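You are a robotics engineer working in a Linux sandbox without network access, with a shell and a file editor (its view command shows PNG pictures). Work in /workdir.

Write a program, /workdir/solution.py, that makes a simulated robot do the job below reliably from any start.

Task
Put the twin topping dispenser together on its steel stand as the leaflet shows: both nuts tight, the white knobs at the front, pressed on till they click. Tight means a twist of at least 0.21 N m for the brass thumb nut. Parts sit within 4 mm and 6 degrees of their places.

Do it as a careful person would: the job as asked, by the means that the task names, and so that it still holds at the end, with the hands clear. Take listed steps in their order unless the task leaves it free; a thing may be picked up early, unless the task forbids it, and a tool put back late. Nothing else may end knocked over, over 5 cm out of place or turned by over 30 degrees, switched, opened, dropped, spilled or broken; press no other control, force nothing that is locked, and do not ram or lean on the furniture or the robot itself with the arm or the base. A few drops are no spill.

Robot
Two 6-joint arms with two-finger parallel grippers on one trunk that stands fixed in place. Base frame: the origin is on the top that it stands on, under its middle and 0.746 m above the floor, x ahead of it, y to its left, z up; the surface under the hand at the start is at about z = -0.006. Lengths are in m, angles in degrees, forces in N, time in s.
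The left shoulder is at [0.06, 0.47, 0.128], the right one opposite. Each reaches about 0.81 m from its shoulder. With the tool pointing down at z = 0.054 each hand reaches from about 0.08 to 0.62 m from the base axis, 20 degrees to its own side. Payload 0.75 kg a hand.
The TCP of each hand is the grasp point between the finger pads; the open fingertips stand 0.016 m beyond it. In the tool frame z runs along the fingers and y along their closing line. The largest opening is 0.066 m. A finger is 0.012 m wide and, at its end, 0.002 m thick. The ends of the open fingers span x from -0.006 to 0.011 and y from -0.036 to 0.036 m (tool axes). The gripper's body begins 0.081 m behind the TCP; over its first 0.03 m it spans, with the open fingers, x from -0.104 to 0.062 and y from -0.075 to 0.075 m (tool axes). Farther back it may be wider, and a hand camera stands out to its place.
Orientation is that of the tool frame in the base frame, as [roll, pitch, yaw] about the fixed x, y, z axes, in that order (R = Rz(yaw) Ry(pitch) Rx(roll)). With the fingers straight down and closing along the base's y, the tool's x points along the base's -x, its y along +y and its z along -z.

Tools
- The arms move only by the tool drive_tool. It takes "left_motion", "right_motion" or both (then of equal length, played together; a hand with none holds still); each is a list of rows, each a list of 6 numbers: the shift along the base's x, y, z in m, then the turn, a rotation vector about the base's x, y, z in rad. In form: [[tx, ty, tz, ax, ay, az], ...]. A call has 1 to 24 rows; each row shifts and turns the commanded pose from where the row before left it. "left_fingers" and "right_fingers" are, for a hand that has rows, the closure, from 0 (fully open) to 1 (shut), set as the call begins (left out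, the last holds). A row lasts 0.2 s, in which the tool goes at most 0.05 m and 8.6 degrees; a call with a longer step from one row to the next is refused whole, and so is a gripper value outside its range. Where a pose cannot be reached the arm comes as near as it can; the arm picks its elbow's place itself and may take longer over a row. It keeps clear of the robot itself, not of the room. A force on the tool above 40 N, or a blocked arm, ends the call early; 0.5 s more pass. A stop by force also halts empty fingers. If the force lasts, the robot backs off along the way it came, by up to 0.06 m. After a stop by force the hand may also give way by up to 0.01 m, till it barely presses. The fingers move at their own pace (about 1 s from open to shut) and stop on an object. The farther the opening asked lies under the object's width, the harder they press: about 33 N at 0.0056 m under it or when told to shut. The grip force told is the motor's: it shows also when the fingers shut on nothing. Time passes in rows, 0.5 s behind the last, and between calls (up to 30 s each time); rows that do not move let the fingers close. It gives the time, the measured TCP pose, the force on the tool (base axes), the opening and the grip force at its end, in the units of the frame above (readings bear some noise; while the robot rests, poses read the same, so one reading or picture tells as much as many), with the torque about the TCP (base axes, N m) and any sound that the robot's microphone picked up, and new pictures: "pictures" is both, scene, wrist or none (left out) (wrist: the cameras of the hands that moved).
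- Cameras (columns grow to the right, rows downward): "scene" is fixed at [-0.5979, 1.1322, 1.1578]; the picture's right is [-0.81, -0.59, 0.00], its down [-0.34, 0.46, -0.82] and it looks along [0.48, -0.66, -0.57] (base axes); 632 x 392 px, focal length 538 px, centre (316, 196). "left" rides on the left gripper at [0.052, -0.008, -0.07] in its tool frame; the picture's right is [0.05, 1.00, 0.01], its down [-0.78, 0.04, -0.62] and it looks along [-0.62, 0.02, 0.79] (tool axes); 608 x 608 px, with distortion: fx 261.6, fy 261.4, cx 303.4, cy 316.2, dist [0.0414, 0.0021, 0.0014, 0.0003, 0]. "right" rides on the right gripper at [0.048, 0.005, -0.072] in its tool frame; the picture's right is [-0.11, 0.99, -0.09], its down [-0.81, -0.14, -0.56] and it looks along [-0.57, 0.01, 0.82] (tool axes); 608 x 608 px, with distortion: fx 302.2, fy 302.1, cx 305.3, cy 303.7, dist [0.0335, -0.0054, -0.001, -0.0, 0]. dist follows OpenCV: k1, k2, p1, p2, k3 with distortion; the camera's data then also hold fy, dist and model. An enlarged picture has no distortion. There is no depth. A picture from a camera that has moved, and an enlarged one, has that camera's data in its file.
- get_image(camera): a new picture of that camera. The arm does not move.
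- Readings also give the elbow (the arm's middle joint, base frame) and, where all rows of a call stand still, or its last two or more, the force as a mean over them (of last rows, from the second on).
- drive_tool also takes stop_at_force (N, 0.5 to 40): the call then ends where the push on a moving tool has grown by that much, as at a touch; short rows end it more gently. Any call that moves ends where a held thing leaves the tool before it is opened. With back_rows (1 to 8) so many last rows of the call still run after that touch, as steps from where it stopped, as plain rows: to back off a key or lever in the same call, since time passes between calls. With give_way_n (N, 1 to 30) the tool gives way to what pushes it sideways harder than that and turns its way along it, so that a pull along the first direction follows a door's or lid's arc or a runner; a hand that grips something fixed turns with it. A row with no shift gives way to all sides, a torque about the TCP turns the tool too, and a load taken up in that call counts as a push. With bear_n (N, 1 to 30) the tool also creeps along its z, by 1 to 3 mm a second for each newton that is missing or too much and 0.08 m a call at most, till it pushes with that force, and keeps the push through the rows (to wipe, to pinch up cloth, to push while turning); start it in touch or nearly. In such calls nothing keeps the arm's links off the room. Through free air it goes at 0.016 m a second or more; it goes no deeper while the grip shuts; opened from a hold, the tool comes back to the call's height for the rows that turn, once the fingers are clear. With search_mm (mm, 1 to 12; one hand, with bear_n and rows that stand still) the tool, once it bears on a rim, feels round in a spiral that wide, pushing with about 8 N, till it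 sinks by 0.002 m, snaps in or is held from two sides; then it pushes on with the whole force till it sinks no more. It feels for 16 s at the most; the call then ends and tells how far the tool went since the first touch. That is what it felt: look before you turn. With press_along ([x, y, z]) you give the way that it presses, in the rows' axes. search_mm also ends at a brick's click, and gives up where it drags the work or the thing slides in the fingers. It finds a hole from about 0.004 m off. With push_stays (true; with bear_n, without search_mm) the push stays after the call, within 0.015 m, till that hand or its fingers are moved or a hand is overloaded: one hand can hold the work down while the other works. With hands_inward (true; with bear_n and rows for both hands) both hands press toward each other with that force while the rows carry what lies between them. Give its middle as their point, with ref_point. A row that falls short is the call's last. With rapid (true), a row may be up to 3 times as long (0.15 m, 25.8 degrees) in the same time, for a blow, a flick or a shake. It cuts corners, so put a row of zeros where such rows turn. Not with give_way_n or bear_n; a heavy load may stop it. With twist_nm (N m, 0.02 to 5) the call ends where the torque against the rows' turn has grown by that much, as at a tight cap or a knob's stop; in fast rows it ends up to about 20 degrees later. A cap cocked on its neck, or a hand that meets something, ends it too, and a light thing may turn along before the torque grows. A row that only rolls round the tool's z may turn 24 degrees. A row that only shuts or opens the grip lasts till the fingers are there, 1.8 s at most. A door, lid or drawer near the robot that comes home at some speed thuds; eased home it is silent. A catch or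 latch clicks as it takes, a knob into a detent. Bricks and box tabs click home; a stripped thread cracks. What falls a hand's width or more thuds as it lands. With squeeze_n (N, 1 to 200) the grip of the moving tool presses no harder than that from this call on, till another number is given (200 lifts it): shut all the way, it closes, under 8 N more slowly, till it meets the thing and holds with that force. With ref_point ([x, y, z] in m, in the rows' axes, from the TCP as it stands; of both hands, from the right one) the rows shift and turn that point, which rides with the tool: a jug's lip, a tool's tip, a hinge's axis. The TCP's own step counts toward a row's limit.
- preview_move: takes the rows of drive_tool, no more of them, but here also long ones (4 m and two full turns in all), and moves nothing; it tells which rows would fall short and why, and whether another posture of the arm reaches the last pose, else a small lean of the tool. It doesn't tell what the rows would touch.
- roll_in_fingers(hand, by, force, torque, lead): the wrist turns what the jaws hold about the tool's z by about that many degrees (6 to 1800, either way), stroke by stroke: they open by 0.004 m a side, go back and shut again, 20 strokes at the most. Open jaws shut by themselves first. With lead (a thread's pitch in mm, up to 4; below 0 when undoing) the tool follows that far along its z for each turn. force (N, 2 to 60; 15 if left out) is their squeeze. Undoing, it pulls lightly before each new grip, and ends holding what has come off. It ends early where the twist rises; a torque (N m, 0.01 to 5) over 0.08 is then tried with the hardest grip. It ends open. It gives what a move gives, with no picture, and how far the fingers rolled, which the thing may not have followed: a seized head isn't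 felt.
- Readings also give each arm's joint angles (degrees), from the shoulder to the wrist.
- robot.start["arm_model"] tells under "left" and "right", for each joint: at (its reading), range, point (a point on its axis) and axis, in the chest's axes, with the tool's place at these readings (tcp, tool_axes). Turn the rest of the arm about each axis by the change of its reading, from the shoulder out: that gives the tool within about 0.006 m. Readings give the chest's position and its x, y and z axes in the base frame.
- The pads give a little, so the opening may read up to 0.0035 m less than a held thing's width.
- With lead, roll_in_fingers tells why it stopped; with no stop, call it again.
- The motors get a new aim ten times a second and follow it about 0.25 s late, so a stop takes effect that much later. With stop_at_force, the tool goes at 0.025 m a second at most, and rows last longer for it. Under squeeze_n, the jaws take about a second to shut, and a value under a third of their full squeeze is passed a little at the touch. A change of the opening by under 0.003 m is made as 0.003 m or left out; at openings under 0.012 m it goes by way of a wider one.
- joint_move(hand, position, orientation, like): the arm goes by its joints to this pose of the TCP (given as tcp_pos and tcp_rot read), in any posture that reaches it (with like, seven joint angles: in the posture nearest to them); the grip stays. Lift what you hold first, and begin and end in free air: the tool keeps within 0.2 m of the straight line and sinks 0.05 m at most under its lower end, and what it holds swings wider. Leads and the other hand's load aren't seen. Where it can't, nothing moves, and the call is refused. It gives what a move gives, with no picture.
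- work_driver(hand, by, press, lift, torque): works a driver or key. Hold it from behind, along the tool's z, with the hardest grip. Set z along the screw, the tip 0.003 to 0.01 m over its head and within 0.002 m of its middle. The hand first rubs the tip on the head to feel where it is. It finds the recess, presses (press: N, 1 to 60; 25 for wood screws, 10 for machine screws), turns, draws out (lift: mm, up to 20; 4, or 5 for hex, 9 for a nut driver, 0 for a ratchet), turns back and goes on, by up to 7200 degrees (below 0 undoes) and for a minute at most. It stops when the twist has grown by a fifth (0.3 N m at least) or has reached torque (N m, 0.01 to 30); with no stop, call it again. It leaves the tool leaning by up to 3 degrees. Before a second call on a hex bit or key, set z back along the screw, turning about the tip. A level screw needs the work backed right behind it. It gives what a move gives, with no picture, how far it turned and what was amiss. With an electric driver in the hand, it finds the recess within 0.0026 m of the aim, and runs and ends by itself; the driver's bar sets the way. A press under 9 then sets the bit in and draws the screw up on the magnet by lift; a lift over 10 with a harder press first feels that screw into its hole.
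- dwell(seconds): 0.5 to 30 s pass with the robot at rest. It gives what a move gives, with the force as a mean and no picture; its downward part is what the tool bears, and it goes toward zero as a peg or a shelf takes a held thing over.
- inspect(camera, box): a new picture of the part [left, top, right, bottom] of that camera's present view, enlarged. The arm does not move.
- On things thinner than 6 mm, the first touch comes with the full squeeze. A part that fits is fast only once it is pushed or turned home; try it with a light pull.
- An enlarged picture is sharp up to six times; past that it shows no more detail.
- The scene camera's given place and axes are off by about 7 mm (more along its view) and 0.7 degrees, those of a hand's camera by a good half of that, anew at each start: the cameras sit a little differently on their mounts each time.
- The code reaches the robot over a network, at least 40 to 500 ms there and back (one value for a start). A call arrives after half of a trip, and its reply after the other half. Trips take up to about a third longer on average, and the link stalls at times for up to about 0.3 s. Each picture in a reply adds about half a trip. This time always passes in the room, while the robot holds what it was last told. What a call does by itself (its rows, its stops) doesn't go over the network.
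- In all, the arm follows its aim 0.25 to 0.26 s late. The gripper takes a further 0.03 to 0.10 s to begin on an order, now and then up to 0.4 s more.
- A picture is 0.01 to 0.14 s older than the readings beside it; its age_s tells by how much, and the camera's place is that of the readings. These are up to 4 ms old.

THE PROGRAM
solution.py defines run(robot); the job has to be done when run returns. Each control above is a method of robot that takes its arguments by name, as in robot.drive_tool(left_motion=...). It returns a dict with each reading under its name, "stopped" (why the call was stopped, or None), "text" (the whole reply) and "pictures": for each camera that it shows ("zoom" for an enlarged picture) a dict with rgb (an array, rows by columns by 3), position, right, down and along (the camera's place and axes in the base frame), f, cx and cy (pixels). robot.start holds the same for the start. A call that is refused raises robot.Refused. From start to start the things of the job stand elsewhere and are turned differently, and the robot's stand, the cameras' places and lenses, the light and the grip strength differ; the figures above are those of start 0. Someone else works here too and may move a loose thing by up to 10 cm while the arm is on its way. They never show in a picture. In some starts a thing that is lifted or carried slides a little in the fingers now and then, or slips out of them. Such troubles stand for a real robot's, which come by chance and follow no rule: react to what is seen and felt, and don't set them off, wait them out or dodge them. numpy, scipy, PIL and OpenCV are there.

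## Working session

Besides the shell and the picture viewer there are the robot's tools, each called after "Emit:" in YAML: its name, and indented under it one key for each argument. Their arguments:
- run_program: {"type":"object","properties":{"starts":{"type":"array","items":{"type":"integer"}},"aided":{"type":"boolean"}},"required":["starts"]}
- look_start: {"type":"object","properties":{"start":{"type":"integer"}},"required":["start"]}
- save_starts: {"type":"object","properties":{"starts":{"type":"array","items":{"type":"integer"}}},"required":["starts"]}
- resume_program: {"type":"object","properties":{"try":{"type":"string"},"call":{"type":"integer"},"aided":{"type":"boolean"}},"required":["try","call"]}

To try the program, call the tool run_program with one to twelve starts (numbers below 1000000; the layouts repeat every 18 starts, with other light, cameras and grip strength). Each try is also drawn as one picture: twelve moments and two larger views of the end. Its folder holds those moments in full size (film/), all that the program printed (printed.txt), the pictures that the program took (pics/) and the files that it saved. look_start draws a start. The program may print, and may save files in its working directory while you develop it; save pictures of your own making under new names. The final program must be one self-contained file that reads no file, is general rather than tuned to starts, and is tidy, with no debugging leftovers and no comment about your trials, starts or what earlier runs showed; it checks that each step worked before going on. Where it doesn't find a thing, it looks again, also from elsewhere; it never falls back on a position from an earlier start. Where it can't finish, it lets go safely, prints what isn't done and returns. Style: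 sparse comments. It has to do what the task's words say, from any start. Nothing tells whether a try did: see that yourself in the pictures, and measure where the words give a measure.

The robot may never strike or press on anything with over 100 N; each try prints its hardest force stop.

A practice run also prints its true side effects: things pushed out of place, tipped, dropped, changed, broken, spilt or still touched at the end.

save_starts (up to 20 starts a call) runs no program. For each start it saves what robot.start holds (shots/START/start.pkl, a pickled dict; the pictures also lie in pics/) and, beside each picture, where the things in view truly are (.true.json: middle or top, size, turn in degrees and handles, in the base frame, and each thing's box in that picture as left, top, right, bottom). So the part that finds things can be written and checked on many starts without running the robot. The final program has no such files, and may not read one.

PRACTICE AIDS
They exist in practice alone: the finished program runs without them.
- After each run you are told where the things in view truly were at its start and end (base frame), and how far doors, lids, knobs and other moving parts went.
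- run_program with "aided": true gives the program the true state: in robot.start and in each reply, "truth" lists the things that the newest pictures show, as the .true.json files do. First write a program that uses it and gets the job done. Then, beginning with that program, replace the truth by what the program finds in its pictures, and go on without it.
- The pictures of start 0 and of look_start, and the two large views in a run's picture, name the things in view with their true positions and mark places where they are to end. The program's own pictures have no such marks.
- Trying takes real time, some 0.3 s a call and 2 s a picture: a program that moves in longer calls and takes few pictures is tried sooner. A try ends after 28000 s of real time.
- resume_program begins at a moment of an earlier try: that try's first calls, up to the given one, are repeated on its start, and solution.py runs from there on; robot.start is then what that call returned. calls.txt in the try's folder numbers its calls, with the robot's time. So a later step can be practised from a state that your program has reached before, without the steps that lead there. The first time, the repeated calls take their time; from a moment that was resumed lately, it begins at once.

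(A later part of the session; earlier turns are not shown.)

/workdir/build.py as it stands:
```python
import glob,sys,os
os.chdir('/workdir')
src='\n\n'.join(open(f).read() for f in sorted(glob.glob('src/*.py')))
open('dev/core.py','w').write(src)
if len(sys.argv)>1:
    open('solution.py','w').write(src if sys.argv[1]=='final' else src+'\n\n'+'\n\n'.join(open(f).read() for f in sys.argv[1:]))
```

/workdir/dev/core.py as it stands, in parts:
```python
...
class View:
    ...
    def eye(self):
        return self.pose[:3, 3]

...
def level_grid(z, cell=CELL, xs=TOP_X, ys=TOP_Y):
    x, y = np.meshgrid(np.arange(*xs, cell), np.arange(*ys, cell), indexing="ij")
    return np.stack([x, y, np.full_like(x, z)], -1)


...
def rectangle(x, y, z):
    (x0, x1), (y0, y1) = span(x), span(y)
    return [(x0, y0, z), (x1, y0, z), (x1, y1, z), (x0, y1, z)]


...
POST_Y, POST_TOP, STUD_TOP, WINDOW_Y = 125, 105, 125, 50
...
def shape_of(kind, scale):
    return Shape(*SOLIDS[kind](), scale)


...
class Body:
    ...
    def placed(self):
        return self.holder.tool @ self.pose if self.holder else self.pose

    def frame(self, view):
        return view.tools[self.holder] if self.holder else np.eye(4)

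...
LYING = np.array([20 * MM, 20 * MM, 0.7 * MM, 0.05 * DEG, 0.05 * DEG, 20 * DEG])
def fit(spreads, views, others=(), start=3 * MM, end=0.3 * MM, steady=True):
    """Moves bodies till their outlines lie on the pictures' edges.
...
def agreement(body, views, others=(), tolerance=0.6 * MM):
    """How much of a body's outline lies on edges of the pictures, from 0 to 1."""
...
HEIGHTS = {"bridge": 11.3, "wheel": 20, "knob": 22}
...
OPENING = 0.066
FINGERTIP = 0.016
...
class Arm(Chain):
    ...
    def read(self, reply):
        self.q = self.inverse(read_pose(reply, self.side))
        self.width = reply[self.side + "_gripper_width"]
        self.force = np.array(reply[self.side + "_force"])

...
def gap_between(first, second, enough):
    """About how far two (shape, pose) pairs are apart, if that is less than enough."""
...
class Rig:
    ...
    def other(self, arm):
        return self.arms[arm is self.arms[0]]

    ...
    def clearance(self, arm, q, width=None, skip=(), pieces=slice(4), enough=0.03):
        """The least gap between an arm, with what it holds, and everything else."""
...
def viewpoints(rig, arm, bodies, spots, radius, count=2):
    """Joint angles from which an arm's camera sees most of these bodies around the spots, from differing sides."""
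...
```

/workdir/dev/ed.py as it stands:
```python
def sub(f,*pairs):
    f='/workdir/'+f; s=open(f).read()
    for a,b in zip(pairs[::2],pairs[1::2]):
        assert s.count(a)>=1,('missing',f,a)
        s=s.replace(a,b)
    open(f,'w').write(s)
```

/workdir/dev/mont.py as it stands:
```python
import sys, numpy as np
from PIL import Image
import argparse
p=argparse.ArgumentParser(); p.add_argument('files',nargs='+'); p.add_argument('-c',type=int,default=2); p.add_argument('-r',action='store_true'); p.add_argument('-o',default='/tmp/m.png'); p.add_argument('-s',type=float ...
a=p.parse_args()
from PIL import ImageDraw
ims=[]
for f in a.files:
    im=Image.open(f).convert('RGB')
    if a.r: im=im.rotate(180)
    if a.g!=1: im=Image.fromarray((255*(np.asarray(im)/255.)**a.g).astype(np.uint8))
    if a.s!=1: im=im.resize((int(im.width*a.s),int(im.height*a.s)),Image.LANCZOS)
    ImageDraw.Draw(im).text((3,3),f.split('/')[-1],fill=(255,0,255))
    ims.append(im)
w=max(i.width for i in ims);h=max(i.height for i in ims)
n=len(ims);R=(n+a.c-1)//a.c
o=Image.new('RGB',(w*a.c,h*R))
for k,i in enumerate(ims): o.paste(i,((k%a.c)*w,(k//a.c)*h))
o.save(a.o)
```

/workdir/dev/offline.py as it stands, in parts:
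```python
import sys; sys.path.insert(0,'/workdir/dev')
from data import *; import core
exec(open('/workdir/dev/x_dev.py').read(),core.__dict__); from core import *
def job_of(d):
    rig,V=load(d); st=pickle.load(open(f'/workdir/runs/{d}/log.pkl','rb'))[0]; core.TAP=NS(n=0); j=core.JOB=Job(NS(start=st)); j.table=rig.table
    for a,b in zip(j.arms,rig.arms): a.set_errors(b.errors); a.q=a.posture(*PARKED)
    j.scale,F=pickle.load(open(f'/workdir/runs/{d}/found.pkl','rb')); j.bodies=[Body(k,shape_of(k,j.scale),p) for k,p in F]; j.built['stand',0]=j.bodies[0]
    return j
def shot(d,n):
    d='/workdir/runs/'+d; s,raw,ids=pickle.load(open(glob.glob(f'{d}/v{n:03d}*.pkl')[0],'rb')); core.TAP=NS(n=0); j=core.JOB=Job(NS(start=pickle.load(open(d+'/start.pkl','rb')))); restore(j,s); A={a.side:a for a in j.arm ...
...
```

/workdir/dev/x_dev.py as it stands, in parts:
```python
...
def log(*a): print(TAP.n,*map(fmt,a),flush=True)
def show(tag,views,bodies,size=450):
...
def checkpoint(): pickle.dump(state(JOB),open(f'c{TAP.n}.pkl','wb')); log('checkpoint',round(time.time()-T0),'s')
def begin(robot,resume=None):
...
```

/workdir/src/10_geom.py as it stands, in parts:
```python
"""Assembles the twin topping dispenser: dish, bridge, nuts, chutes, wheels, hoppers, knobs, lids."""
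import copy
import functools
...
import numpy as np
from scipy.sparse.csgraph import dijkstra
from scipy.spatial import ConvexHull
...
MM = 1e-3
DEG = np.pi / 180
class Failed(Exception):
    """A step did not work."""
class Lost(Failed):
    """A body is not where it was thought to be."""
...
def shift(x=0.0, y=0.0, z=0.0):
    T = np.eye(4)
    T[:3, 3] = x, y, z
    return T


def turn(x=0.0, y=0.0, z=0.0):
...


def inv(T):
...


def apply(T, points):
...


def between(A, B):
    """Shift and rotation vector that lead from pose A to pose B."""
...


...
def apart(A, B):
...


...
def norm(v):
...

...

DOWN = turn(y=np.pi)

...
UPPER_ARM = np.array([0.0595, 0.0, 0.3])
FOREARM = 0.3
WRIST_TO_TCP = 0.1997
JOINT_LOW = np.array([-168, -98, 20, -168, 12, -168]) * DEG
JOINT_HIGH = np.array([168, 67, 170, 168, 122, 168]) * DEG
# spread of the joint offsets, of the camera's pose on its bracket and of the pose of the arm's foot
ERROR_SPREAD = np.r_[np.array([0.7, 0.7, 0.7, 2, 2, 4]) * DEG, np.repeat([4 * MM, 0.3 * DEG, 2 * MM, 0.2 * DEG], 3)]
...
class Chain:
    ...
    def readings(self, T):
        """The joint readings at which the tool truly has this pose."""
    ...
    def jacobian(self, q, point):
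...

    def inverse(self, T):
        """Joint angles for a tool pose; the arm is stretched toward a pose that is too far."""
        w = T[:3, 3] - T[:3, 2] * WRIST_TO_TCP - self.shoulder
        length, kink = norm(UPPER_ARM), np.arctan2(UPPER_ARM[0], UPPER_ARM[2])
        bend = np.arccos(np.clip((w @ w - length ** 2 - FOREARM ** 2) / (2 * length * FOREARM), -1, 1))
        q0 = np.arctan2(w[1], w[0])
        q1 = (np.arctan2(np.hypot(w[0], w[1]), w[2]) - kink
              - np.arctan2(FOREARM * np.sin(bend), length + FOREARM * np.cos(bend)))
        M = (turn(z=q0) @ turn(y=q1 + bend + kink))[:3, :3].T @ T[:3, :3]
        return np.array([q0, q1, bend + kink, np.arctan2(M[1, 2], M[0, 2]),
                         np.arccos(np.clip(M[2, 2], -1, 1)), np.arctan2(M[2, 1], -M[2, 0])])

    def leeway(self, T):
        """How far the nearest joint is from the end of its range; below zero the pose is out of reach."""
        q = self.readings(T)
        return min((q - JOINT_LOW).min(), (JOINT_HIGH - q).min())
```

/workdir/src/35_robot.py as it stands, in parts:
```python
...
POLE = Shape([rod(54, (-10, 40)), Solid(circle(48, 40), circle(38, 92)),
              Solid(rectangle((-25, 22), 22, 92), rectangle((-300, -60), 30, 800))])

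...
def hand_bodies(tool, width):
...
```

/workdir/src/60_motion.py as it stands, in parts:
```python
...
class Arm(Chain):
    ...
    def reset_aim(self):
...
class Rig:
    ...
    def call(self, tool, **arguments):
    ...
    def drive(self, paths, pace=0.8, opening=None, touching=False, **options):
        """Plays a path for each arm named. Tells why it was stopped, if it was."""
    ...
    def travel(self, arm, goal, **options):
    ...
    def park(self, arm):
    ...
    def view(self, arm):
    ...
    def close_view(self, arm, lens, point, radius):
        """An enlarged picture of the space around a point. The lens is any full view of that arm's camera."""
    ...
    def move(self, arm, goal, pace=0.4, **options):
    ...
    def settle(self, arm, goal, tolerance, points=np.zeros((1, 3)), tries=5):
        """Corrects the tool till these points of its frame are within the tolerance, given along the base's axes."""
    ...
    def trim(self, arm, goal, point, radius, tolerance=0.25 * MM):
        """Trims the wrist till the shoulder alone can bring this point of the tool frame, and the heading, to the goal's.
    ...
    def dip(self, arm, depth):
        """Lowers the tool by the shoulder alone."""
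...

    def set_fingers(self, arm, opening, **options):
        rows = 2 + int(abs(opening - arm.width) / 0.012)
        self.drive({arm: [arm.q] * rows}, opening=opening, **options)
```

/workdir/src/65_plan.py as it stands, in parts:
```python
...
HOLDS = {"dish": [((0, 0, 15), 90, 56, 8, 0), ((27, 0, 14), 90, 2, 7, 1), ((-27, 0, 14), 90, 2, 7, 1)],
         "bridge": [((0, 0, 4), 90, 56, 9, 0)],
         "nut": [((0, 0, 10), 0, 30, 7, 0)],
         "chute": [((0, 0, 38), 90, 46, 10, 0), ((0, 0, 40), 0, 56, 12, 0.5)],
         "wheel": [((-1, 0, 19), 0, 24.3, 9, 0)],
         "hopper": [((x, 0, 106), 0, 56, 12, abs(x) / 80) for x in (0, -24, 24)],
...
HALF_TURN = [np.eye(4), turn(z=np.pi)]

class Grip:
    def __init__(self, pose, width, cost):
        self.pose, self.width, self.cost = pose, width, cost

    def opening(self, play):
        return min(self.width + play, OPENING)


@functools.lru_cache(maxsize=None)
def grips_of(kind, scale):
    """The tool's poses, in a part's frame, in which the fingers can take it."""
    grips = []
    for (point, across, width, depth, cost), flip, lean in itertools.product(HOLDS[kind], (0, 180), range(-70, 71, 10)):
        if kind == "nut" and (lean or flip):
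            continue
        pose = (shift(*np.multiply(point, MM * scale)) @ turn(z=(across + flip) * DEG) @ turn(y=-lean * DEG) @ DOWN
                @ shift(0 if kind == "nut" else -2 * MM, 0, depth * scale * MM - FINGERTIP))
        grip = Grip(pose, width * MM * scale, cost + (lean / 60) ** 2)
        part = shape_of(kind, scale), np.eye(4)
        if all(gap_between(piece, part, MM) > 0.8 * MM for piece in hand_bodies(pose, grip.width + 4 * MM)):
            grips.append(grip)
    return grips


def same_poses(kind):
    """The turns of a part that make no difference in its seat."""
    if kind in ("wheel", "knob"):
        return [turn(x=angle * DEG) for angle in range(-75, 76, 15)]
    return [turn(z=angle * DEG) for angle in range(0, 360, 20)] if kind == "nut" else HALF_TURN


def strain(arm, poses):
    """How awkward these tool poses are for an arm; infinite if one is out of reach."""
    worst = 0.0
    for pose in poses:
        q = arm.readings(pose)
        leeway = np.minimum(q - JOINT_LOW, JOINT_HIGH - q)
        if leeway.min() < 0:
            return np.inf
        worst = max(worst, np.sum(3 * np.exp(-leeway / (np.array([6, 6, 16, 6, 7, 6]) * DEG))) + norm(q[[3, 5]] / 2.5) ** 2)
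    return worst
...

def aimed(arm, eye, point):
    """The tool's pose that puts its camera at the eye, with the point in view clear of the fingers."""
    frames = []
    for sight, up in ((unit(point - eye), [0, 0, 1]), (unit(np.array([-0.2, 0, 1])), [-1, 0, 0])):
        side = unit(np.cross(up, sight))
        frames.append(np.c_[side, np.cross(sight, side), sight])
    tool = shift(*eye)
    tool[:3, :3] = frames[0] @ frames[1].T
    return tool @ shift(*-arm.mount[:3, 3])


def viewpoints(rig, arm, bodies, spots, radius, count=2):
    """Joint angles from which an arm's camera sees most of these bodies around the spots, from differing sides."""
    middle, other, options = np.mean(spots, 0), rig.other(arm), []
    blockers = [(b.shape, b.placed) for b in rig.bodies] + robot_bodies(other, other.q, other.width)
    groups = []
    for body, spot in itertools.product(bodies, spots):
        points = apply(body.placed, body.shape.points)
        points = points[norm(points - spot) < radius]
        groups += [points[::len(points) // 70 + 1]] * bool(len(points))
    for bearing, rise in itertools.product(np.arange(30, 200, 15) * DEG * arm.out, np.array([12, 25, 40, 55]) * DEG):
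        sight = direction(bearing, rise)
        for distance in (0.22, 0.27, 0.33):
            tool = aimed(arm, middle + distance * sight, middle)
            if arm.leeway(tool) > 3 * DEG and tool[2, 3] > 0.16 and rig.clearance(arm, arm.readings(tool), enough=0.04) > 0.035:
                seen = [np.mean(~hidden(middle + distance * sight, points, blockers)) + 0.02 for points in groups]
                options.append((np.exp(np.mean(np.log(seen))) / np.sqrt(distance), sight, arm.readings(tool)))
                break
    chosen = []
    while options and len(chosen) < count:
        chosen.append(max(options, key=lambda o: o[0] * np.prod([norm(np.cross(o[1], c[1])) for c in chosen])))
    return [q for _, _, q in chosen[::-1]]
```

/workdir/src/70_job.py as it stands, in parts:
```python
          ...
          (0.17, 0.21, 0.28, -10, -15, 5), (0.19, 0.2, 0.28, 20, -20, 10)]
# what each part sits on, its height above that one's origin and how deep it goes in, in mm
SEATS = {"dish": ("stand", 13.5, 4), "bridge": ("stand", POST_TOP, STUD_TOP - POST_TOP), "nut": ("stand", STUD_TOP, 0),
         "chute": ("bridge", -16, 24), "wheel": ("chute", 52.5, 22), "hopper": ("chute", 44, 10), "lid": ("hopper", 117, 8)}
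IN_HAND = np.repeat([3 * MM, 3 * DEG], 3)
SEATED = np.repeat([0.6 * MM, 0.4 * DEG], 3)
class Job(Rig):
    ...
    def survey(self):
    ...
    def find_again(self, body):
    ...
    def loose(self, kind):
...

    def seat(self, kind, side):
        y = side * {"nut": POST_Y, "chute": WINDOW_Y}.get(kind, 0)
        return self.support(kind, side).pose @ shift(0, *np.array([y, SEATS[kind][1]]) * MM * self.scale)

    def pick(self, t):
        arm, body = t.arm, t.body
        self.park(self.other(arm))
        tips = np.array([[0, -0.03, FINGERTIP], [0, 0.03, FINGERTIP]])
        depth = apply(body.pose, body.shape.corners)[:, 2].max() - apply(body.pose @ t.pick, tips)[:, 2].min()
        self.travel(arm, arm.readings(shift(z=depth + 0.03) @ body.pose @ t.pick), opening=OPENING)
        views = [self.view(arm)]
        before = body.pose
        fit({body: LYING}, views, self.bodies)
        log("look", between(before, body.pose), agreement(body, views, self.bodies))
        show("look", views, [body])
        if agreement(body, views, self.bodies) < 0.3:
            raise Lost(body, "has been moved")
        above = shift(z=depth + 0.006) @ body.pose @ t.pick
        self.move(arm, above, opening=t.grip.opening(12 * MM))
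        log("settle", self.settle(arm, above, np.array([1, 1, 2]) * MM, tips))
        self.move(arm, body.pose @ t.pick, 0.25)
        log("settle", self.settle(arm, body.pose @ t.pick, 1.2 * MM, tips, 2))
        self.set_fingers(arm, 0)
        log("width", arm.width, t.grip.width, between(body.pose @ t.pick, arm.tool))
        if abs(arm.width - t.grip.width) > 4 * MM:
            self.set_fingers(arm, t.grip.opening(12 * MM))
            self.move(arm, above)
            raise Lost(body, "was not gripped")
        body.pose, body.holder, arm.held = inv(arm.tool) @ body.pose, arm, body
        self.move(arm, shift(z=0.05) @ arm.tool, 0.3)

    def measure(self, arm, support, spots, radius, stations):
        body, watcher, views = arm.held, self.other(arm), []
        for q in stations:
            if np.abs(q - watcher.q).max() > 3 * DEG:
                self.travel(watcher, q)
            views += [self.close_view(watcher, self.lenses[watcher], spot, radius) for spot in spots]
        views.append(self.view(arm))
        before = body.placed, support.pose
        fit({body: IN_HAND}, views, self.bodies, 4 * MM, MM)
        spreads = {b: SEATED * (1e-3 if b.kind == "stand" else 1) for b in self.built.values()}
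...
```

View /tmp/m.png

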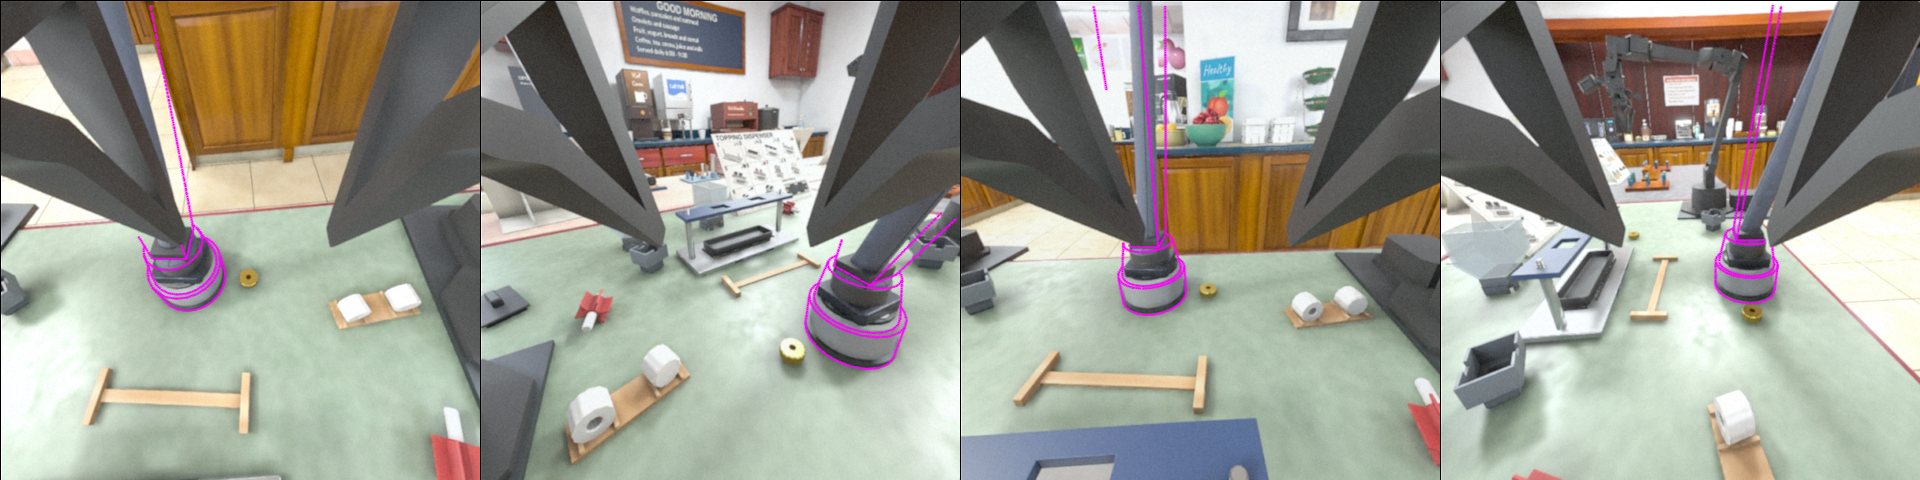

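```bash
cd /workdir && cat > /tmp/e.py <<'EOF'
import sys; sys.path.insert(0,'/workdir/dev')
from ed import sub
sub('src/35_robot.py','rectangle((-300, -60), 30, 800)','rectangle((-330, -130), 30, 800)')
s=open('src/10_geom.py').read()
a=s.index('    def inverse(self, T):')
s=s[:a]+'''    def inverse(self, T):
        """Joint angles for tool poses; the arm is stretched toward a pose that is too far."""
        w = T[..., :3, 3] - T[..., :3, 2] * WRIST_TO_TCP - self.shoulder
        length, kink = norm(UPPER_ARM), np.arctan2(UPPER_ARM[0], UPPER_ARM[2])
        bend = np.arccos(np.clip((norm(w) ** 2 - length ** 2 - FOREARM ** 2) / (2 * length * FOREARM), -1, 1))
        q0 = np.arctan2(w[..., 1], w[..., 0])
        q1 = (np.arctan2(norm(w[..., :2]), w[..., 2]) - kink
              - np.arctan2(FOREARM * np.sin(bend), length + FOREARM * np.cos(bend)))
        level = (T[..., 0, :3] + 1j * T[..., 1, :3]) * np.exp(-1j * q0)[..., None]
        pitched = (T[..., 2, :3] + 1j * level.real) * np.exp(-1j * (q1 + bend + kink))[..., None]
        x, y, z = pitched.imag, level.imag, pitched.real
        return np.stack([q0, q1, bend + kink, np.arctan2(y[..., 2], x[..., 2]),
                         np.arccos(np.clip(z[..., 2], -1, 1)), np.arctan2(z[..., 1], -z[..., 0])], -1)

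    def strain(self, T):
        """How awkward tool poses are for the arm; infinite where they are out of reach."""
        q = self.readings(T)
        leeway = np.minimum(q - JOINT_LOW, JOINT_HIGH - q)
        cost = 3 * np.exp(-leeway / JOINT_MARGIN).sum(-1) + norm(q[..., [3, 5]] / 2.5) ** 2
        return np.where(leeway.min(-1) > 2 * DEG, cost, np.inf)
'''
s=s.replace('''# spread of the joint offsets''','''JOINT_MARGIN = np.array([6, 6, 16, 6, 7, 6]) * DEG
# spread of the joint offsets''')
open('src/10_geom.py','w').write(s)

s=open('src/65_plan.py').read()
a=s.index('class Grip:'); b=s.index('def aimed(')
s=s[:a]+'''class Grip:
    """A pose of the tool in a part's frame."""

    def __init__(self, shape, pose, width, cost):
        self.pose, self.width, self.cost = pose, width, cost
        points = apply(inv(pose), shape.points)
        self.depth = FINGERTIP - points[np.abs(points[:, 0]) < 0.025, 2].min()

    def opening(self, play):
        return min(self.width + play, OPENING)

    def backed(self, gap):
        """The pose drawn back till the fingertips are this far from the part."""
        return self.pose @ shift(z=-self.depth - gap)


@functools.lru_cache(maxsize=None)
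def grips_of(kind, scale):
    shape, grips = shape_of(kind, scale), []
    for (point, across, width, depth, cost), flip, lean in itertools.product(HOLDS[kind], (0, 180), range(-70, 71, 10)):
        pose = (shift(*np.multiply(point, MM * scale)) @ turn(z=(across + flip) * DEG) @ turn(y=-lean * DEG) @ DOWN
                @ shift(0 if kind == "nut" else -2 * MM, 0, depth * scale * MM - FINGERTIP))
        hand = hand_bodies(pose, (width * scale + 4) * MM)
        if all(gap_between(piece, (shape, np.eye(4)), MM) > 0.8 * MM for piece in hand):
            grips.append(Grip(shape, pose, width * MM * scale, cost + (lean / 60) ** 2))
    return grips


def same_poses(kind):
    """The turns of a part that make no difference in its seat."""
    if kind in ("wheel", "knob"):
        return [turn(x=angle * DEG) for angle in range(-75, 76, 15)]
    return [turn(z=angle * DEG) for angle in range(0, 360, 20)] if kind == "nut" else HALF_TURN


def lazy_shortest(lengths, extra):
    """The shortest way from node 0 to node 1 and its length. What a leg costs extra is asked only when it matters."""
    asked = set()
    while True:
        total, before = dijkstra(lengths, indices=0, return_predecessors=True)
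        if total[1] == np.inf:
            return [], np.inf
        way = [1]
        while way[0]:
            way.insert(0, before[way[0]])
        fresh = [leg for leg in zip(way, way[1:]) if leg not in asked]
        if not fresh:
            return way, total[1]
        for leg in fresh:
            asked.add(leg)
            lengths[leg] += extra(*leg)
            if lengths[leg] == np.inf:
                break


def free_spots(rig, body, count=12):
    """Places on the table with room for a body, spread apart."""
    grid = level_grid(rig.table + 0.008, 0.02, (0.08, 0.52), (-0.48, 0.49)).reshape(-1, 3)
    room = np.full(len(grid), 0.07)
    for shape, pose in rig.fixtures + [(b.shape, b.placed) for b in rig.bodies if b is not body]:
        corners = apply(pose, shape.corners)
        sides = ConvexHull(corners[:, :2]).equations
        room = np.minimum(room, (grid[:, :2] @ sides[:, :2].T + sides[:, 2]).max(1) - norm(body.shape.high[:2]))
    chosen = []
    while len(chosen) < count and room.max() > 0.005:
        chosen.append(grid[np.argmax(room - 0.01 * norm(grid - [0.27, 0, 0]))])
        room[norm(grid - chosen[-1]) < 0.11] = 0
    return [spot[:2] for spot in chosen]


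def interim_poses(rig, body):
    """Where a body can be put down to be taken anew."""
    height = rig.table + HEIGHTS.get(body.kind, 0) * MM * rig.scale
    return [shift(*spot, height) @ turn(z=angle * DEG) for spot in free_spots(rig, body) for angle in range(0, 360, 30)]


def crowding(rig, arm, body, grip, pose, play):
    """How tight the room is for a hand at a body in this pose; infinite if there is none."""
    skip, width, cost = (body, rig.other(arm)), grip.opening(play), 0
    for tool in (grip.pose, grip.backed(0.02)):
        q = arm.readings(pose @ tool)
        fingers = rig.clearance(arm, q, width, skip, pieces=slice(2), enough=3 * MM)
        rest = rig.clearance(arm, q, width, skip, pieces=slice(2, 4), enough=20 * MM)
        if fingers < 0.8 * MM or rest < 5 * MM:
            return np.inf
        cost = max(cost, 2 - fingers / (3 * MM) - rest / (20 * MM))
    return cost


Transfer = collections.namedtuple("Transfer", "arm grip pose")


def transfers(rig, body, seats, approach):
    """The cheapest chain of transfers that brings a body to one of the seats, and its cost."""
    grips = grips_of(body.kind, rig.scale)
    hands = list(itertools.product(rig.arms, grips))
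    poses = np.array([body.pose] * 2 + seats + interim_poses(rig, body))
    count, seated = len(poses), slice(2, 2 + len(seats))
    near = shift(z=0.05) @ poses
    near[seated] = approach @ poses[seated]
    held, backed = np.array([(g.pose, g.backed(0.03)) for g in grips]).transpose(1, 0, 2, 3)
    tools = np.array([poses[:, None] @ held, near[:, None] @ held, poses[:, None] @ backed])
    costs = np.concatenate([arm.strain(tools).max(0) + [1 + g.cost / 2 for g in grips] for arm in rig.arms], 1)
    if body.kind == "nut":
        costs[seated, [g.pose[2, 2] > -0.999 for _, g in hands]] = np.inf
    # nodes: the body's pose, the end, the other poses, then each arm with each grip
    lengths = np.zeros((count + len(hands),) * 2)
    lengths[:count, count:] = np.where(costs < np.inf, costs, 0)
    lengths[count:, 2:count] = lengths[2:count, count:].T
    lengths[seated] = np.arange(len(lengths)) == 1

    @functools.lru_cache(maxsize=None)
    def extra(pose, hand):
        play = 7 * MM if 0 < pose < seated.stop else 12 * MM
        return crowding(rig, hands[hand - count][0], body, hands[hand - count][1], poses[pose], play) if pose != 1 else 0

    way, cost = lazy_shortest(csr_matrix(lengths), lambda *leg: extra(*sorted(leg)))
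    return [Transfer(*hands[hand - count], poses[pose]) for hand, pose in zip(way[1:-1:2], way[2::2])], cost


'''+s[b:]
s=s.replace('arm.leeway(tool) > 3 * DEG','arm.strain(tool) < np.inf')
s=s.replace('"nut": [((0, 0, 10), 0, 30, 7, 0)],','"nut": [((0, 0, 10), across, 30, 7, 0) for across in range(0, 180, 20)],')
open('src/65_plan.py','w').write(s)
sub('src/70_job.py','arm.leeway(tool) > 3 * DEG','arm.strain(tool) < np.inf')
sub('src/10_geom.py','import copy','import collections\nimport copy','from scipy.sparse.csgraph','from scipy.sparse import csr_matrix\nfrom scipy.sparse.csgraph')
EOF
python3 /tmp/e.py; python3 build.py; cat > dev/t_plan.py <<'EOF'
import sys; sys.path.insert(0,'/workdir/dev')
from offline import *
core.SEATS['knob']=('wheel',0,20)
for d in sys.argv[1:]:
    j=job_of(d) if '@' not in d else shot(d.split('@')[0],int(d.split('@')[1]))[0]; print(d)
    for kind in ('dish','bridge','nut','chute','wheel','hopper','knob','lid'):
        sides=(0,) if kind in('dish','bridge') else (1,-1)
        L=sorted(j.loose(kind),key=lambda b:-b.pose[1,3]); out=''
        for side,b in zip(sides,L):
            t0=time.time(); seat=j.seat(kind,side); ap=shift(z=.03)
            if kind=='knob': seat=seat@shift(-.039*j.scale); ap=shift(*-seat[:3,0]*.035)
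            T,c=transfers(j,b,[seat@S for S in same_poses(kind)],ap)
            out+=f' | {side:2d} {c-3:.1f} '+','.join(f'{t.arm.side[0]}{np.arccos(-t.grip.pose[2,2])/DEG:.0f}/{np.arccos(-(t.pose@t.grip.pose)[2,2])/DEG:.0f}' for t in T)+f' {time.time()-t0:.1f}s'
            b.pose=seat; j.built[kind,side]=b
        print('  ',kind,out)
EOF
python3 dev/t_plan.py 013_start2@157 009_start{0,1,3,4,5}
```

```text
013_start2@157
   dish 
   bridge 
   nut  |  1 3.6 l40/40,l0/0 0.7s | -1 0.7 r0/0 0.2s
   chute  |  1 0.7 l10/10 0.1s | -1 1.2 r0/0 0.0s
   wheel  |  1 0.8 l10/18 0.0s | -1 0.3 r0/15 0.0s
   hopper  |  1 1.6 l30/30 0.1s | -1 3.8 r30/30 0.1s
   knob  |  1 2.2 l50/63 0.1s | -1 2.1 l50/63 0.1s
   lid  |  1 1.5 l40/40 0.0s | -1 1.5 r40/40 0.0s
009_start0
   dish  |  0 inf  0.1s
   bridge  |  0 0.5 r10/10 0.0s
   nut  |  1 0.5 l0/0 0.2s | -1 3.0 r20/20,r0/0 0.4s
   chute  |  1 1.7 l40/40 0.0s | -1 1.0 r0/0 0.0s
   wheel  |  1 1.1 l10/31 0.1s | -1 0.9 r10/18 0.0s
   hopper  |  1 2.5 l60/60 0.1s | -1 5.2 l40/40,r20/20 0.1s
   knob  |  1 4.6 l30/30,l40/57 0.5s | -1 2.1 l50/63 0.1s
   lid  |  1 2.2 l40/40 0.0s | -1 1.6 r30/30 0.0s
009_start1
   dish  |  0 3.6 r20/20 0.1s
   bridge  |  0 0.3 l10/10 0.0s
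   nut  |  1 0.4 l0/0 0.2s | -1 0.7 r0/0 0.1s
   chute  |  1 0.9 l0/0 0.0s | -1 1.4 r20/20 0.0s
   wheel  |  1 0.4 l10/18 0.0s | -1 0.8 r10/18 0.1s
   hopper  |  1 0.9 l20/20 0.1s | -1 2.1 r40/40 0.0s
   knob  |  1 5.1 l30/30,l50/52 0.6s | -1 2.0 l50/56 0.1s
   lid  |  1 1.0 l20/20 0.0s | -1 2.8 r50/50 0.0s
009_start3
   dish  |  0 1.6 r10/10 0.0s
   bridge  |  0 0.7 l20/20 0.0s
   nut  |  1 0.3 l0/0 0.2s | -1 0.4 r0/0 0.1s
   chute  |  1 2.9 l20/20 0.1s | -1 1.5 r30/30 0.0s
   wheel  |  1 0.3 l10/18 0.0s | -1 0.7 r0/30 0.1s
   hopper  |  1 1.2 l30/30 0.1s | -1 2.5 r40/40 0.0s
   knob  |  1 2.2 l50/52 0.1s | -1 3.4 l50/56 0.2s
   lid  |  1 1.9 l40/40 0.0s | -1 2.9 r50/50 0.0s
009_start4
   dish  |  0 3.5 r10/10,l10/10 0.1s
   bridge  |  0 0.4 l10/10 0.0s
   nut  |  1 0.6 l0/0 0.2s | -1 2.7 r0/0 0.1s
   chute  |  1 0.5 l10/10 0.0s | -1 2.3 r30/30 0.0s
   wheel  |  1 0.4 l10/18 0.0s | -1 1.1 r10/31 0.0s
   hopper  |  1 0.7 l20/20 0.1s | -1 3.7 r70/70 0.0s
   knob  |  1 2.4 l50/52 0.2s | -1 2.1 l50/52 0.1s
   lid  |  1 1.7 l40/40 0.0s | -1 2.6 r50/50 0.0s
009_start5
   dish  |  0 2.5 r10/10 0.1s
   bridge  |  0 0.2 l10/10 0.0s
   nut  |  1 0.6 l0/0 0.2s | -1 3.4 r20/20,r0/0 0.8s
   chute  |  1 1.0 l0/0 0.0s | -1 1.1 r10/10 0.0s
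   wheel  |  1 0.5 l10/18 0.0s | -1 1.0 r0/15 0.1s
   hopper  |  1 0.9 l20/20 0.1s | -1 1.9 r30/30 0.0s
   knob  |  1 2.3 l50/63 0.2s | -1 3.3 l40/40 0.2s
   lid  |  1 1.2 l20/20 0.0s | -1 2.1 r40/40 0.0s
```

```bash
cd /workdir && cat > /tmp/e.py <<'EOF'
import sys; sys.path.insert(0,'/workdir/dev')
from ed import sub
s=open('src/70_job.py').read()
a=s.index('    def seat(self, kind, side):')
s=s[:a]+'''    def seat(self, kind, side):
        place = np.array(SEATS[kind][1]) * [1, side, 1]
        return self.support(kind, side).pose @ shift(*place * MM * self.scale)

    def way_out(self, kind):
        """The direction in which a part leaves its seat."""
        return -self.built["stand", 0].pose[:3, 0] if kind == "knob" else UP

    def plan(self, body, side):
        seats = [self.seat(body.kind, side) @ T for T in same_poses(body.kind)]
        return transfers(self, body, seats, shift(*self.way_out(body.kind) * (SEATS[body.kind][2] * MM * self.scale + 0.022)))

    def pick(self, body, arm, grip):
        self.park(self.other(arm))
        self.travel(arm, arm.readings(body.pose @ grip.backed(0.03)), opening=OPENING)
        views = [self.view(arm)]
        before = body.pose
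        fit({body: LYING}, views, self.bodies)
        log("look", between(before, body.pose), agreement(body, views, self.bodies))
        show("look", views, [body])
        if agreement(body, views, self.bodies) < 0.3:
            raise Lost(body, "has been moved")
        tips = np.array([[0, -0.03, FINGERTIP], [0, 0.03, FINGERTIP]])
        above = body.pose @ grip.backed(0.006)
        self.move(arm, above, opening=grip.opening(12 * MM))
        self.settle(arm, above, np.array([1, 1, 2]) * MM, tips)
        self.move(arm, body.pose @ grip.pose, 0.25)
        self.settle(arm, body.pose @ grip.pose, 1.2 * MM, tips, 2)
        self.set_fingers(arm, 0)
        log("width", arm.width, grip.width, between(body.pose @ grip.pose, arm.tool))
        if abs(arm.width - grip.width) > 4 * MM:
            self.set_fingers(arm, grip.opening(12 * MM))
            self.move(arm, above)
            raise Lost(body, "was not gripped")
        body.pose, body.holder, arm.held = inv(arm.tool) @ body.pose, arm, body
        self.move(arm, shift(z=0.05) @ arm.tool, 0.3)

    def release(self, body, arm, grip):
        body.pose, body.holder, arm.held = body.placed, None, None
        self.set_fingers(arm, grip.opening(7 * MM))
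        self.move(arm, arm.tool @ shift(z=-grip.depth - 0.025))

    def put_down(self, body, arm, grip, pose):
        self.travel(arm, arm.readings(shift(z=0.04) @ pose @ grip.pose))
        fit({body: IN_HAND}, [self.view(arm)], self.bodies, 4 * MM, 0.5 * MM)
        self.move(arm, shift(z=8 * MM) @ pose @ inv(body.pose), 0.2)
        self.move(arm, shift(z=-MM) @ pose @ inv(body.pose), 0.08, touching=True)
        self.release(body, arm, grip)
        body.pose = shift(*(body.pose - pose)[:2, 3]) @ pose

    def measure(self, arm, support, spots, radius, stations):
        body, watcher, views = arm.held, self.other(arm), []
        for q in stations:
            if np.abs(q - watcher.q).max() > 3 * DEG:
                self.travel(watcher, q, opening=OPENING)
            views += [self.close_view(watcher, self.lenses[watcher], spot, radius) for spot in spots]
        views.append(self.view(arm))
        before = body.placed, support.pose
        fit({body: IN_HAND}, views, self.bodies, 4 * MM, MM)
        spreads = {b: SEATED * (1e-3 if b.kind == "stand" else 1) for b in self.built.values()}
        fit({**spreads, body: IN_HAND}, views, self.bodies, 1.5 * MM, 0.25 * MM, steady=False)
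        log("measure", between(before[0], body.placed), between(before[1], support.pose), [round(agreement(b, [v], self.bodies), 2) for b in (body, support) for v in views])
        show("measure", views, [body, support])

    def lower_in(self, body, side, arm, grip, pose):
        kind, support = body.kind, self.support(body.kind, side)
        entry = SEATS[kind][2] * MM * self.scale
        seat = inv(support.pose) @ pose
        self.travel(arm, arm.readings(shift(z=entry + 0.022) @ pose @ inv(body.pose)))
        self.move(arm, shift(z=entry + 0.012) @ pose @ inv(body.pose))
        ends = {"dish": (-0.07, 0.07), "bridge": (-0.11, 0.11)}.get(kind, (0,))
        spots = apply(support.pose @ seat, [(0, y, 0) for y in ends]) + UP * entry
        stations = viewpoints(self, self.other(arm), [body, support], spots, 0.065)
        corners = np.array(rectangle(*np.minimum(body.shape.high[:2], [0.025, 0.125]), 0))
        for attempt in range(9):
            self.measure(arm, support, spots, 0.07, stations[-1:] if attempt else stations)
            heights = (apply(body.placed, corners) - apply(support.pose @ seat, corners))[:, 2]
            log("at", between(support.pose @ seat, body.placed), heights.min() / MM, heights.max() / MM, arm.force)
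            goal = support.pose @ seat @ inv(body.pose)
            if heights.max() < 1.3 * MM:
                return
            if heights.max() < entry - 1.5 * MM:
                self.move(arm, shift(z=-2 * MM) @ goal, 0.1, touching=True)
                self.wiggle(arm, body.placed[:3, 3], MM)
                continue
            if attempt:
                self.move(arm, shift(z=entry + 10 * MM) @ goal, 0.15, touching=True)
            for z in (6, 3):
                self.move(arm, shift(z=entry + z * MM) @ goal, 0.1)
            self.trim(arm, shift(z=entry) @ goal, body.pose[:3, 3], norm(corners[0, :2]))
            self.dip(arm, between(goal, arm.tool)[2] - entry + 4.5 * MM)
            log("dip", between(support.pose @ seat, body.placed), arm.force, self.reply["stopped"])
            if kind == "nut":
                self.measure(arm, support, spots, 0.04, stations[-1:])
                log("at", between(support.pose @ seat, body.placed))
                return
            self.wiggle(arm, body.placed[:3, 3], 1.8 * MM)
            log("wig", between(support.pose @ seat, body.placed), arm.force, self.reply["stopped"])
        raise Failed(f"a {kind} does not go into its seat")

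    def install(self, kind, side):
        for attempt in range(7):
            body = sorted(self.loose(kind), key=lambda b: -side * b.pose[1, 3])[0]
            chain, cost = self.plan(body, side)
            arm, grip, pose = chain[0]
            log("==", kind, side, arm.side, len(chain), cost, "lean", np.arccos(-grip.pose[2, 2]) / DEG, grip.width, (arm.readings(pose @ grip.pose) / DEG).round().tolist())
            try:
                self.pick(body, arm, grip)
                if len(chain) > 1:
                    self.put_down(body, arm, grip, pose)
                    continue
                self.lower_in(body, side, arm, grip, pose)
                if kind == "nut":
                    self.screw_on(body, side, arm)
                self.release(body, arm, grip)
                if kind != "nut":
                    body.pose = self.seat(kind, side)
                self.built[kind, side] = body
                checkpoint()
                return
            except Lost as lost:
                log("LOST", lost)
                self.find_again(lost.body)


def run(robot):
    job = Job(robot)
    job.survey()
'''
a=s.index('# what each part sits on'); b=s.index('IN_HAND =')
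s=s[:a]+'''# what each part sits on, its place in that one's frame and how deep it goes in, in mm
SEATS = {"dish": ("stand", (0, 0, 13.5), 4),
         "bridge": ("stand", (0, 0, POST_TOP), STUD_TOP - POST_TOP),
         "nut": ("stand", (0, POST_Y, STUD_TOP), 0),
         "chute": ("bridge", (0, WINDOW_Y, -16), 24),
         "wheel": ("chute", (0, 0, 52.5), 22),
         "hopper": ("chute", (0, 0, 44), 10),
         "knob": ("wheel", (-39, 0, 0), 20),
         "lid": ("hopper", (0, 0, 117), 8)}
'''+s[b:]
open('src/70_job.py','w').write(s)
sub('src/10_geom.py','DOWN = turn(y=np.pi)','UP = np.array([0.0, 0.0, 1.0])\nDOWN = turn(y=np.pi)')
sub('src/60_motion.py','''    def set_fingers(''','''    def wiggle(self, arm, point, radius):
        """Leads a point round in a level spiral, out and back, by the wrist alone."""
        effect = arm.jacobian(arm.q + arm.offsets, point)[[0, 1, 5], 3:]
        share = np.linspace(0, 1, 17)[1:]
        spiral = radius * np.sin(np.pi * share) ** 0.7 * np.exp(6j * np.pi * share)
        steps = np.c_[spiral.real, spiral.imag, 0 * share] @ effect @ np.linalg.inv(effect.T @ effect + 1e-3 * np.eye(3))
        self.drive({arm: list(arm.q + np.c_[0 * steps, steps])}, touching=True)

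    def set_fingers(''')
EOF
python3 /tmp/e.py; cat > dev/x_a.py <<'EOF'
def screw_on(job,body,side,arm):
    checkpoint()
    for i in range(6):
        r=job.call('roll_in_fingers',hand=arm.side,by=1080,lead=1.25,torque=.3,force=15); log(between(job.seat('nut',side),body.placed),arm.width,r['time'],r[arm.side+'_ft_torque'],arm.force,round(time.time()-T0))
        w=job.other(arm); show('nut',[job.close_view(w,job.lenses[w],job.seat('nut',side)[:3,3],.04)],[job.bodies[0]])
        if r['stopped']: break
    arm.reset_aim()
Job.screw_on=screw_on
def run(robot):
    job=begin(robot,('012_start2',142))
    job.install('nut',1)
EOF
python3 build.py dev/x_dev.py dev/x_a.py
```

```text
(no output)
```

Emit:
resume_program:
  try: "012_start2"
  call: 142

```text
start 2: the program ran to its end; ended at 683 s after 70 calls; force stops 0; side effects: none; picture: runs/014_start2/film.png
truly, at the start (base frame, m): spill dish middle [0.23, -0.296, 0.002], turned -73.0 degrees; dispenser bridge middle [0.167, 0.036, 0.008], turned 89.0 degrees; topping chute middle [0.299, 0.213, 0.019], turned -56.0 degrees; paddle wheel middle [0.187, 0.313, 0.013], turned -101.0 degrees; topping hopper middle [0.436, 0.23, 0.055], turned 166.0 degrees; hopper lid middle [0.297, 0.455, 0.006], turned -61.0 degrees; topping chute middle [0.05, -0.272, 0.019], turned -132.0 degrees; paddle wheel middle [0.424, -0.25, 0.013], turned -85.0 degrees; topping hopper middle [0.46, 0.013, 0.055], turned 102.0 degrees; hopper lid middle [0.435, -0.451, 0.006], turned -174.0 degrees; brass thumb nut middle [0.077, 0.121, 0.0], turned -111.0 degrees; paddle knob middle [0.03, 0.309, 0.014], turned 104.0 degrees; brass thumb nut middle [0.272, -0.21, 0.0], turned -78.0 degrees; paddle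 knob middle [0.047, 0.242, 0.014], turned -68.0 degrees; leaflet middle [0.615, -0.273, 0.115], turned -81.0 degrees
truly, at the end (base frame, m): spill dish middle [0.295, 0.009, 0.015], turned -83.0 degrees; dispenser bridge middle [0.295, 0.008, 0.101], turned 97.0 degrees; topping chute middle [0.299, 0.213, 0.019], turned -56.0 degrees; paddle wheel middle [0.187, 0.313, 0.013], turned -101.0 degrees; topping hopper middle [0.436, 0.23, 0.055], turned 166.0 degrees; hopper lid middle [0.297, 0.455, 0.006], turned -61.0 degrees; topping chute middle [0.05, -0.272, 0.019], turned -132.0 degrees; paddle wheel middle [0.424, -0.25, 0.013], turned -85.0 degrees; topping hopper middle [0.46, 0.013, 0.055], turned 102.0 degrees; hopper lid middle [0.435, -0.451, 0.006], turned -174.0 degrees; brass thumb nut middle [0.279, 0.132, 0.113], turned 11.0 degrees; paddle knob middle [0.03, 0.309, 0.014], turned 104.0 degrees; paddle knob middle [0.047, 0.242, 0.014], turned -68.0 degrees; bridge rest middle [0.162, 0.007, -0.002], turned -89.0 degrees; dispenser stand middle [0.294, 0.009, 0.054], turned -83.0 degrees; knob rest middle [0.039, 0.276, -0.003], turned -76.0 degrees
142 == nut 1 left 1 3.38 lean 0 0.0298 [-57.0, 11.0, 93.0, 3.0, 77.0, -3.0]
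146 look [-4.0 -1.6 0.0 | 0.0 0.0 1.0] 0.0081
146 LOST a nut has been moved
157 again 4 [(array([ 0.  ,  0.09, -0.01]), 0.5023445403245876)]
157 == nut 1 left 2 6.69 lean 30 0.0298 [-2.0, 27.0, 101.0, -21.0, 75.0, -40.0]
160 look [-0.2 0.4 0.1 | 0.0 0.0 -0.0] 0.496
167 width 0.0283 0.0298 [0.5 -0.6 0.6 | 0.1 -0.2 -0.5]
177 == nut 1 left 1 3.17 lean 0 0.0298 [-57.0, 11.0, 93.0, 3.0, 77.0, -3.0]
179 look [-0.1 0.6 0.5 | -0.0 -0.0 -0.0] 0.511
183 width 0.0284 0.0298 [0.8 0.1 0.0 | -0.0 0.2 0.1]
193 measure [0.4 0.1 0.5 | -0.3 -2.4 0.3] [-0.0 0.0 -0.0 | -0.0 -0.0 0.0] [0.62, 0.43, 0.52, 0.72, 0.72, 0.72]
193 at [0.8 -0.1 13.4 | -0.2 -2.3 0.3] 12.6 14.3 [-0.5 -0.9 2.7]
197 trim 2 [0.0 0.1 0.0] [0.1 -0.1 -0.1 | -0.0 0.1 0.1]
198 dip [0.1 -0.0 -2.7 | 0.1 0.4 0.1] [-1.7 3.7 4.8] None
200 measure [0.2 0.1 -1.1 | -1.1 -0.5 -0.9] [-0.0 -0.0 0.0 | -0.0 -0.0 0.0] [0.54, 0.56, 0.49, 0.7]
200 at [0.3 0.0 -3.8 | -1.0 -0.1 -0.7]
200 checkpoint 112 s
201   > roll_in_fingers fingers rolled: 510.0 | strokes: 4
201 [-2.1 0.8 -3.8 | 5.2 4.8 69.5] 0.0655 404 [0.15, 0.15, 0.02] [4.2 -6.8 1.3] 155
203   > roll_in_fingers fingers rolled: 452.0 | strokes: 4
203 [1.8 -1.2 -3.0 | 4.1 4.2 69.2] 0.066 481 [0.12, 0.0, 0.0] [2.5 -3.3 1.1] 208
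205   > roll_in_fingers fingers rolled: 412.0 | strokes: 7
205 [0.4 -1.1 -3.9 | 4.0 3.8 71.6] 0.066 548 [0.19, 0.11, 0.02] [4.3 -5.9 2.2] 264
207   > roll_in_fingers fingers rolled: 910.0 | strokes: 6
207 [0.1 -0.5 -5.1 | 4.1 3.8 63.1] 0.0444 612 [0.23, 0.08, 0.0] [1.4 -2.3 1.3] 317
209   > roll_in_fingers fingers rolled: 383.0 | strokes: 5 | stopped: the twist at the wrist rose to the torque asked for
209 [0.9 -0.9 -4.0 | 1.0 -1.6 -151.9] 0.066 678 [-0.21, -0.09, 0.01] [-0.2 1.6 -1.1] 371
212 checkpoint 374 s
```

```bash
cd /workdir && python3 dev/mont.py runs/014_start2/v2*_nut.jpg -c 5 -s 0.6 -o /tmp/a.png;  python3 dev/mont.py runs/014_start2/v200_measure.jpg /tmp/a.png -c 1; tail -15 runs/014_start2/calls.txt | cut -c1-250
```

```text
198 342.9 s drive_tool
199 343.0 s inspect
200 343.6 s get_image
201 404.3 s roll_in_fingers
202 404.5 s inspect
203 480.7 s roll_in_fingers
204 480.9 s inspect
205 547.7 s roll_in_fingers
206 547.9 s inspect
207 612.3 s roll_in_fingers
208 612.5 s inspect
209 678.2 s roll_in_fingers
210 678.3 s inspect
211 681.0 s drive_tool
212 683.0 s drive_tool
```

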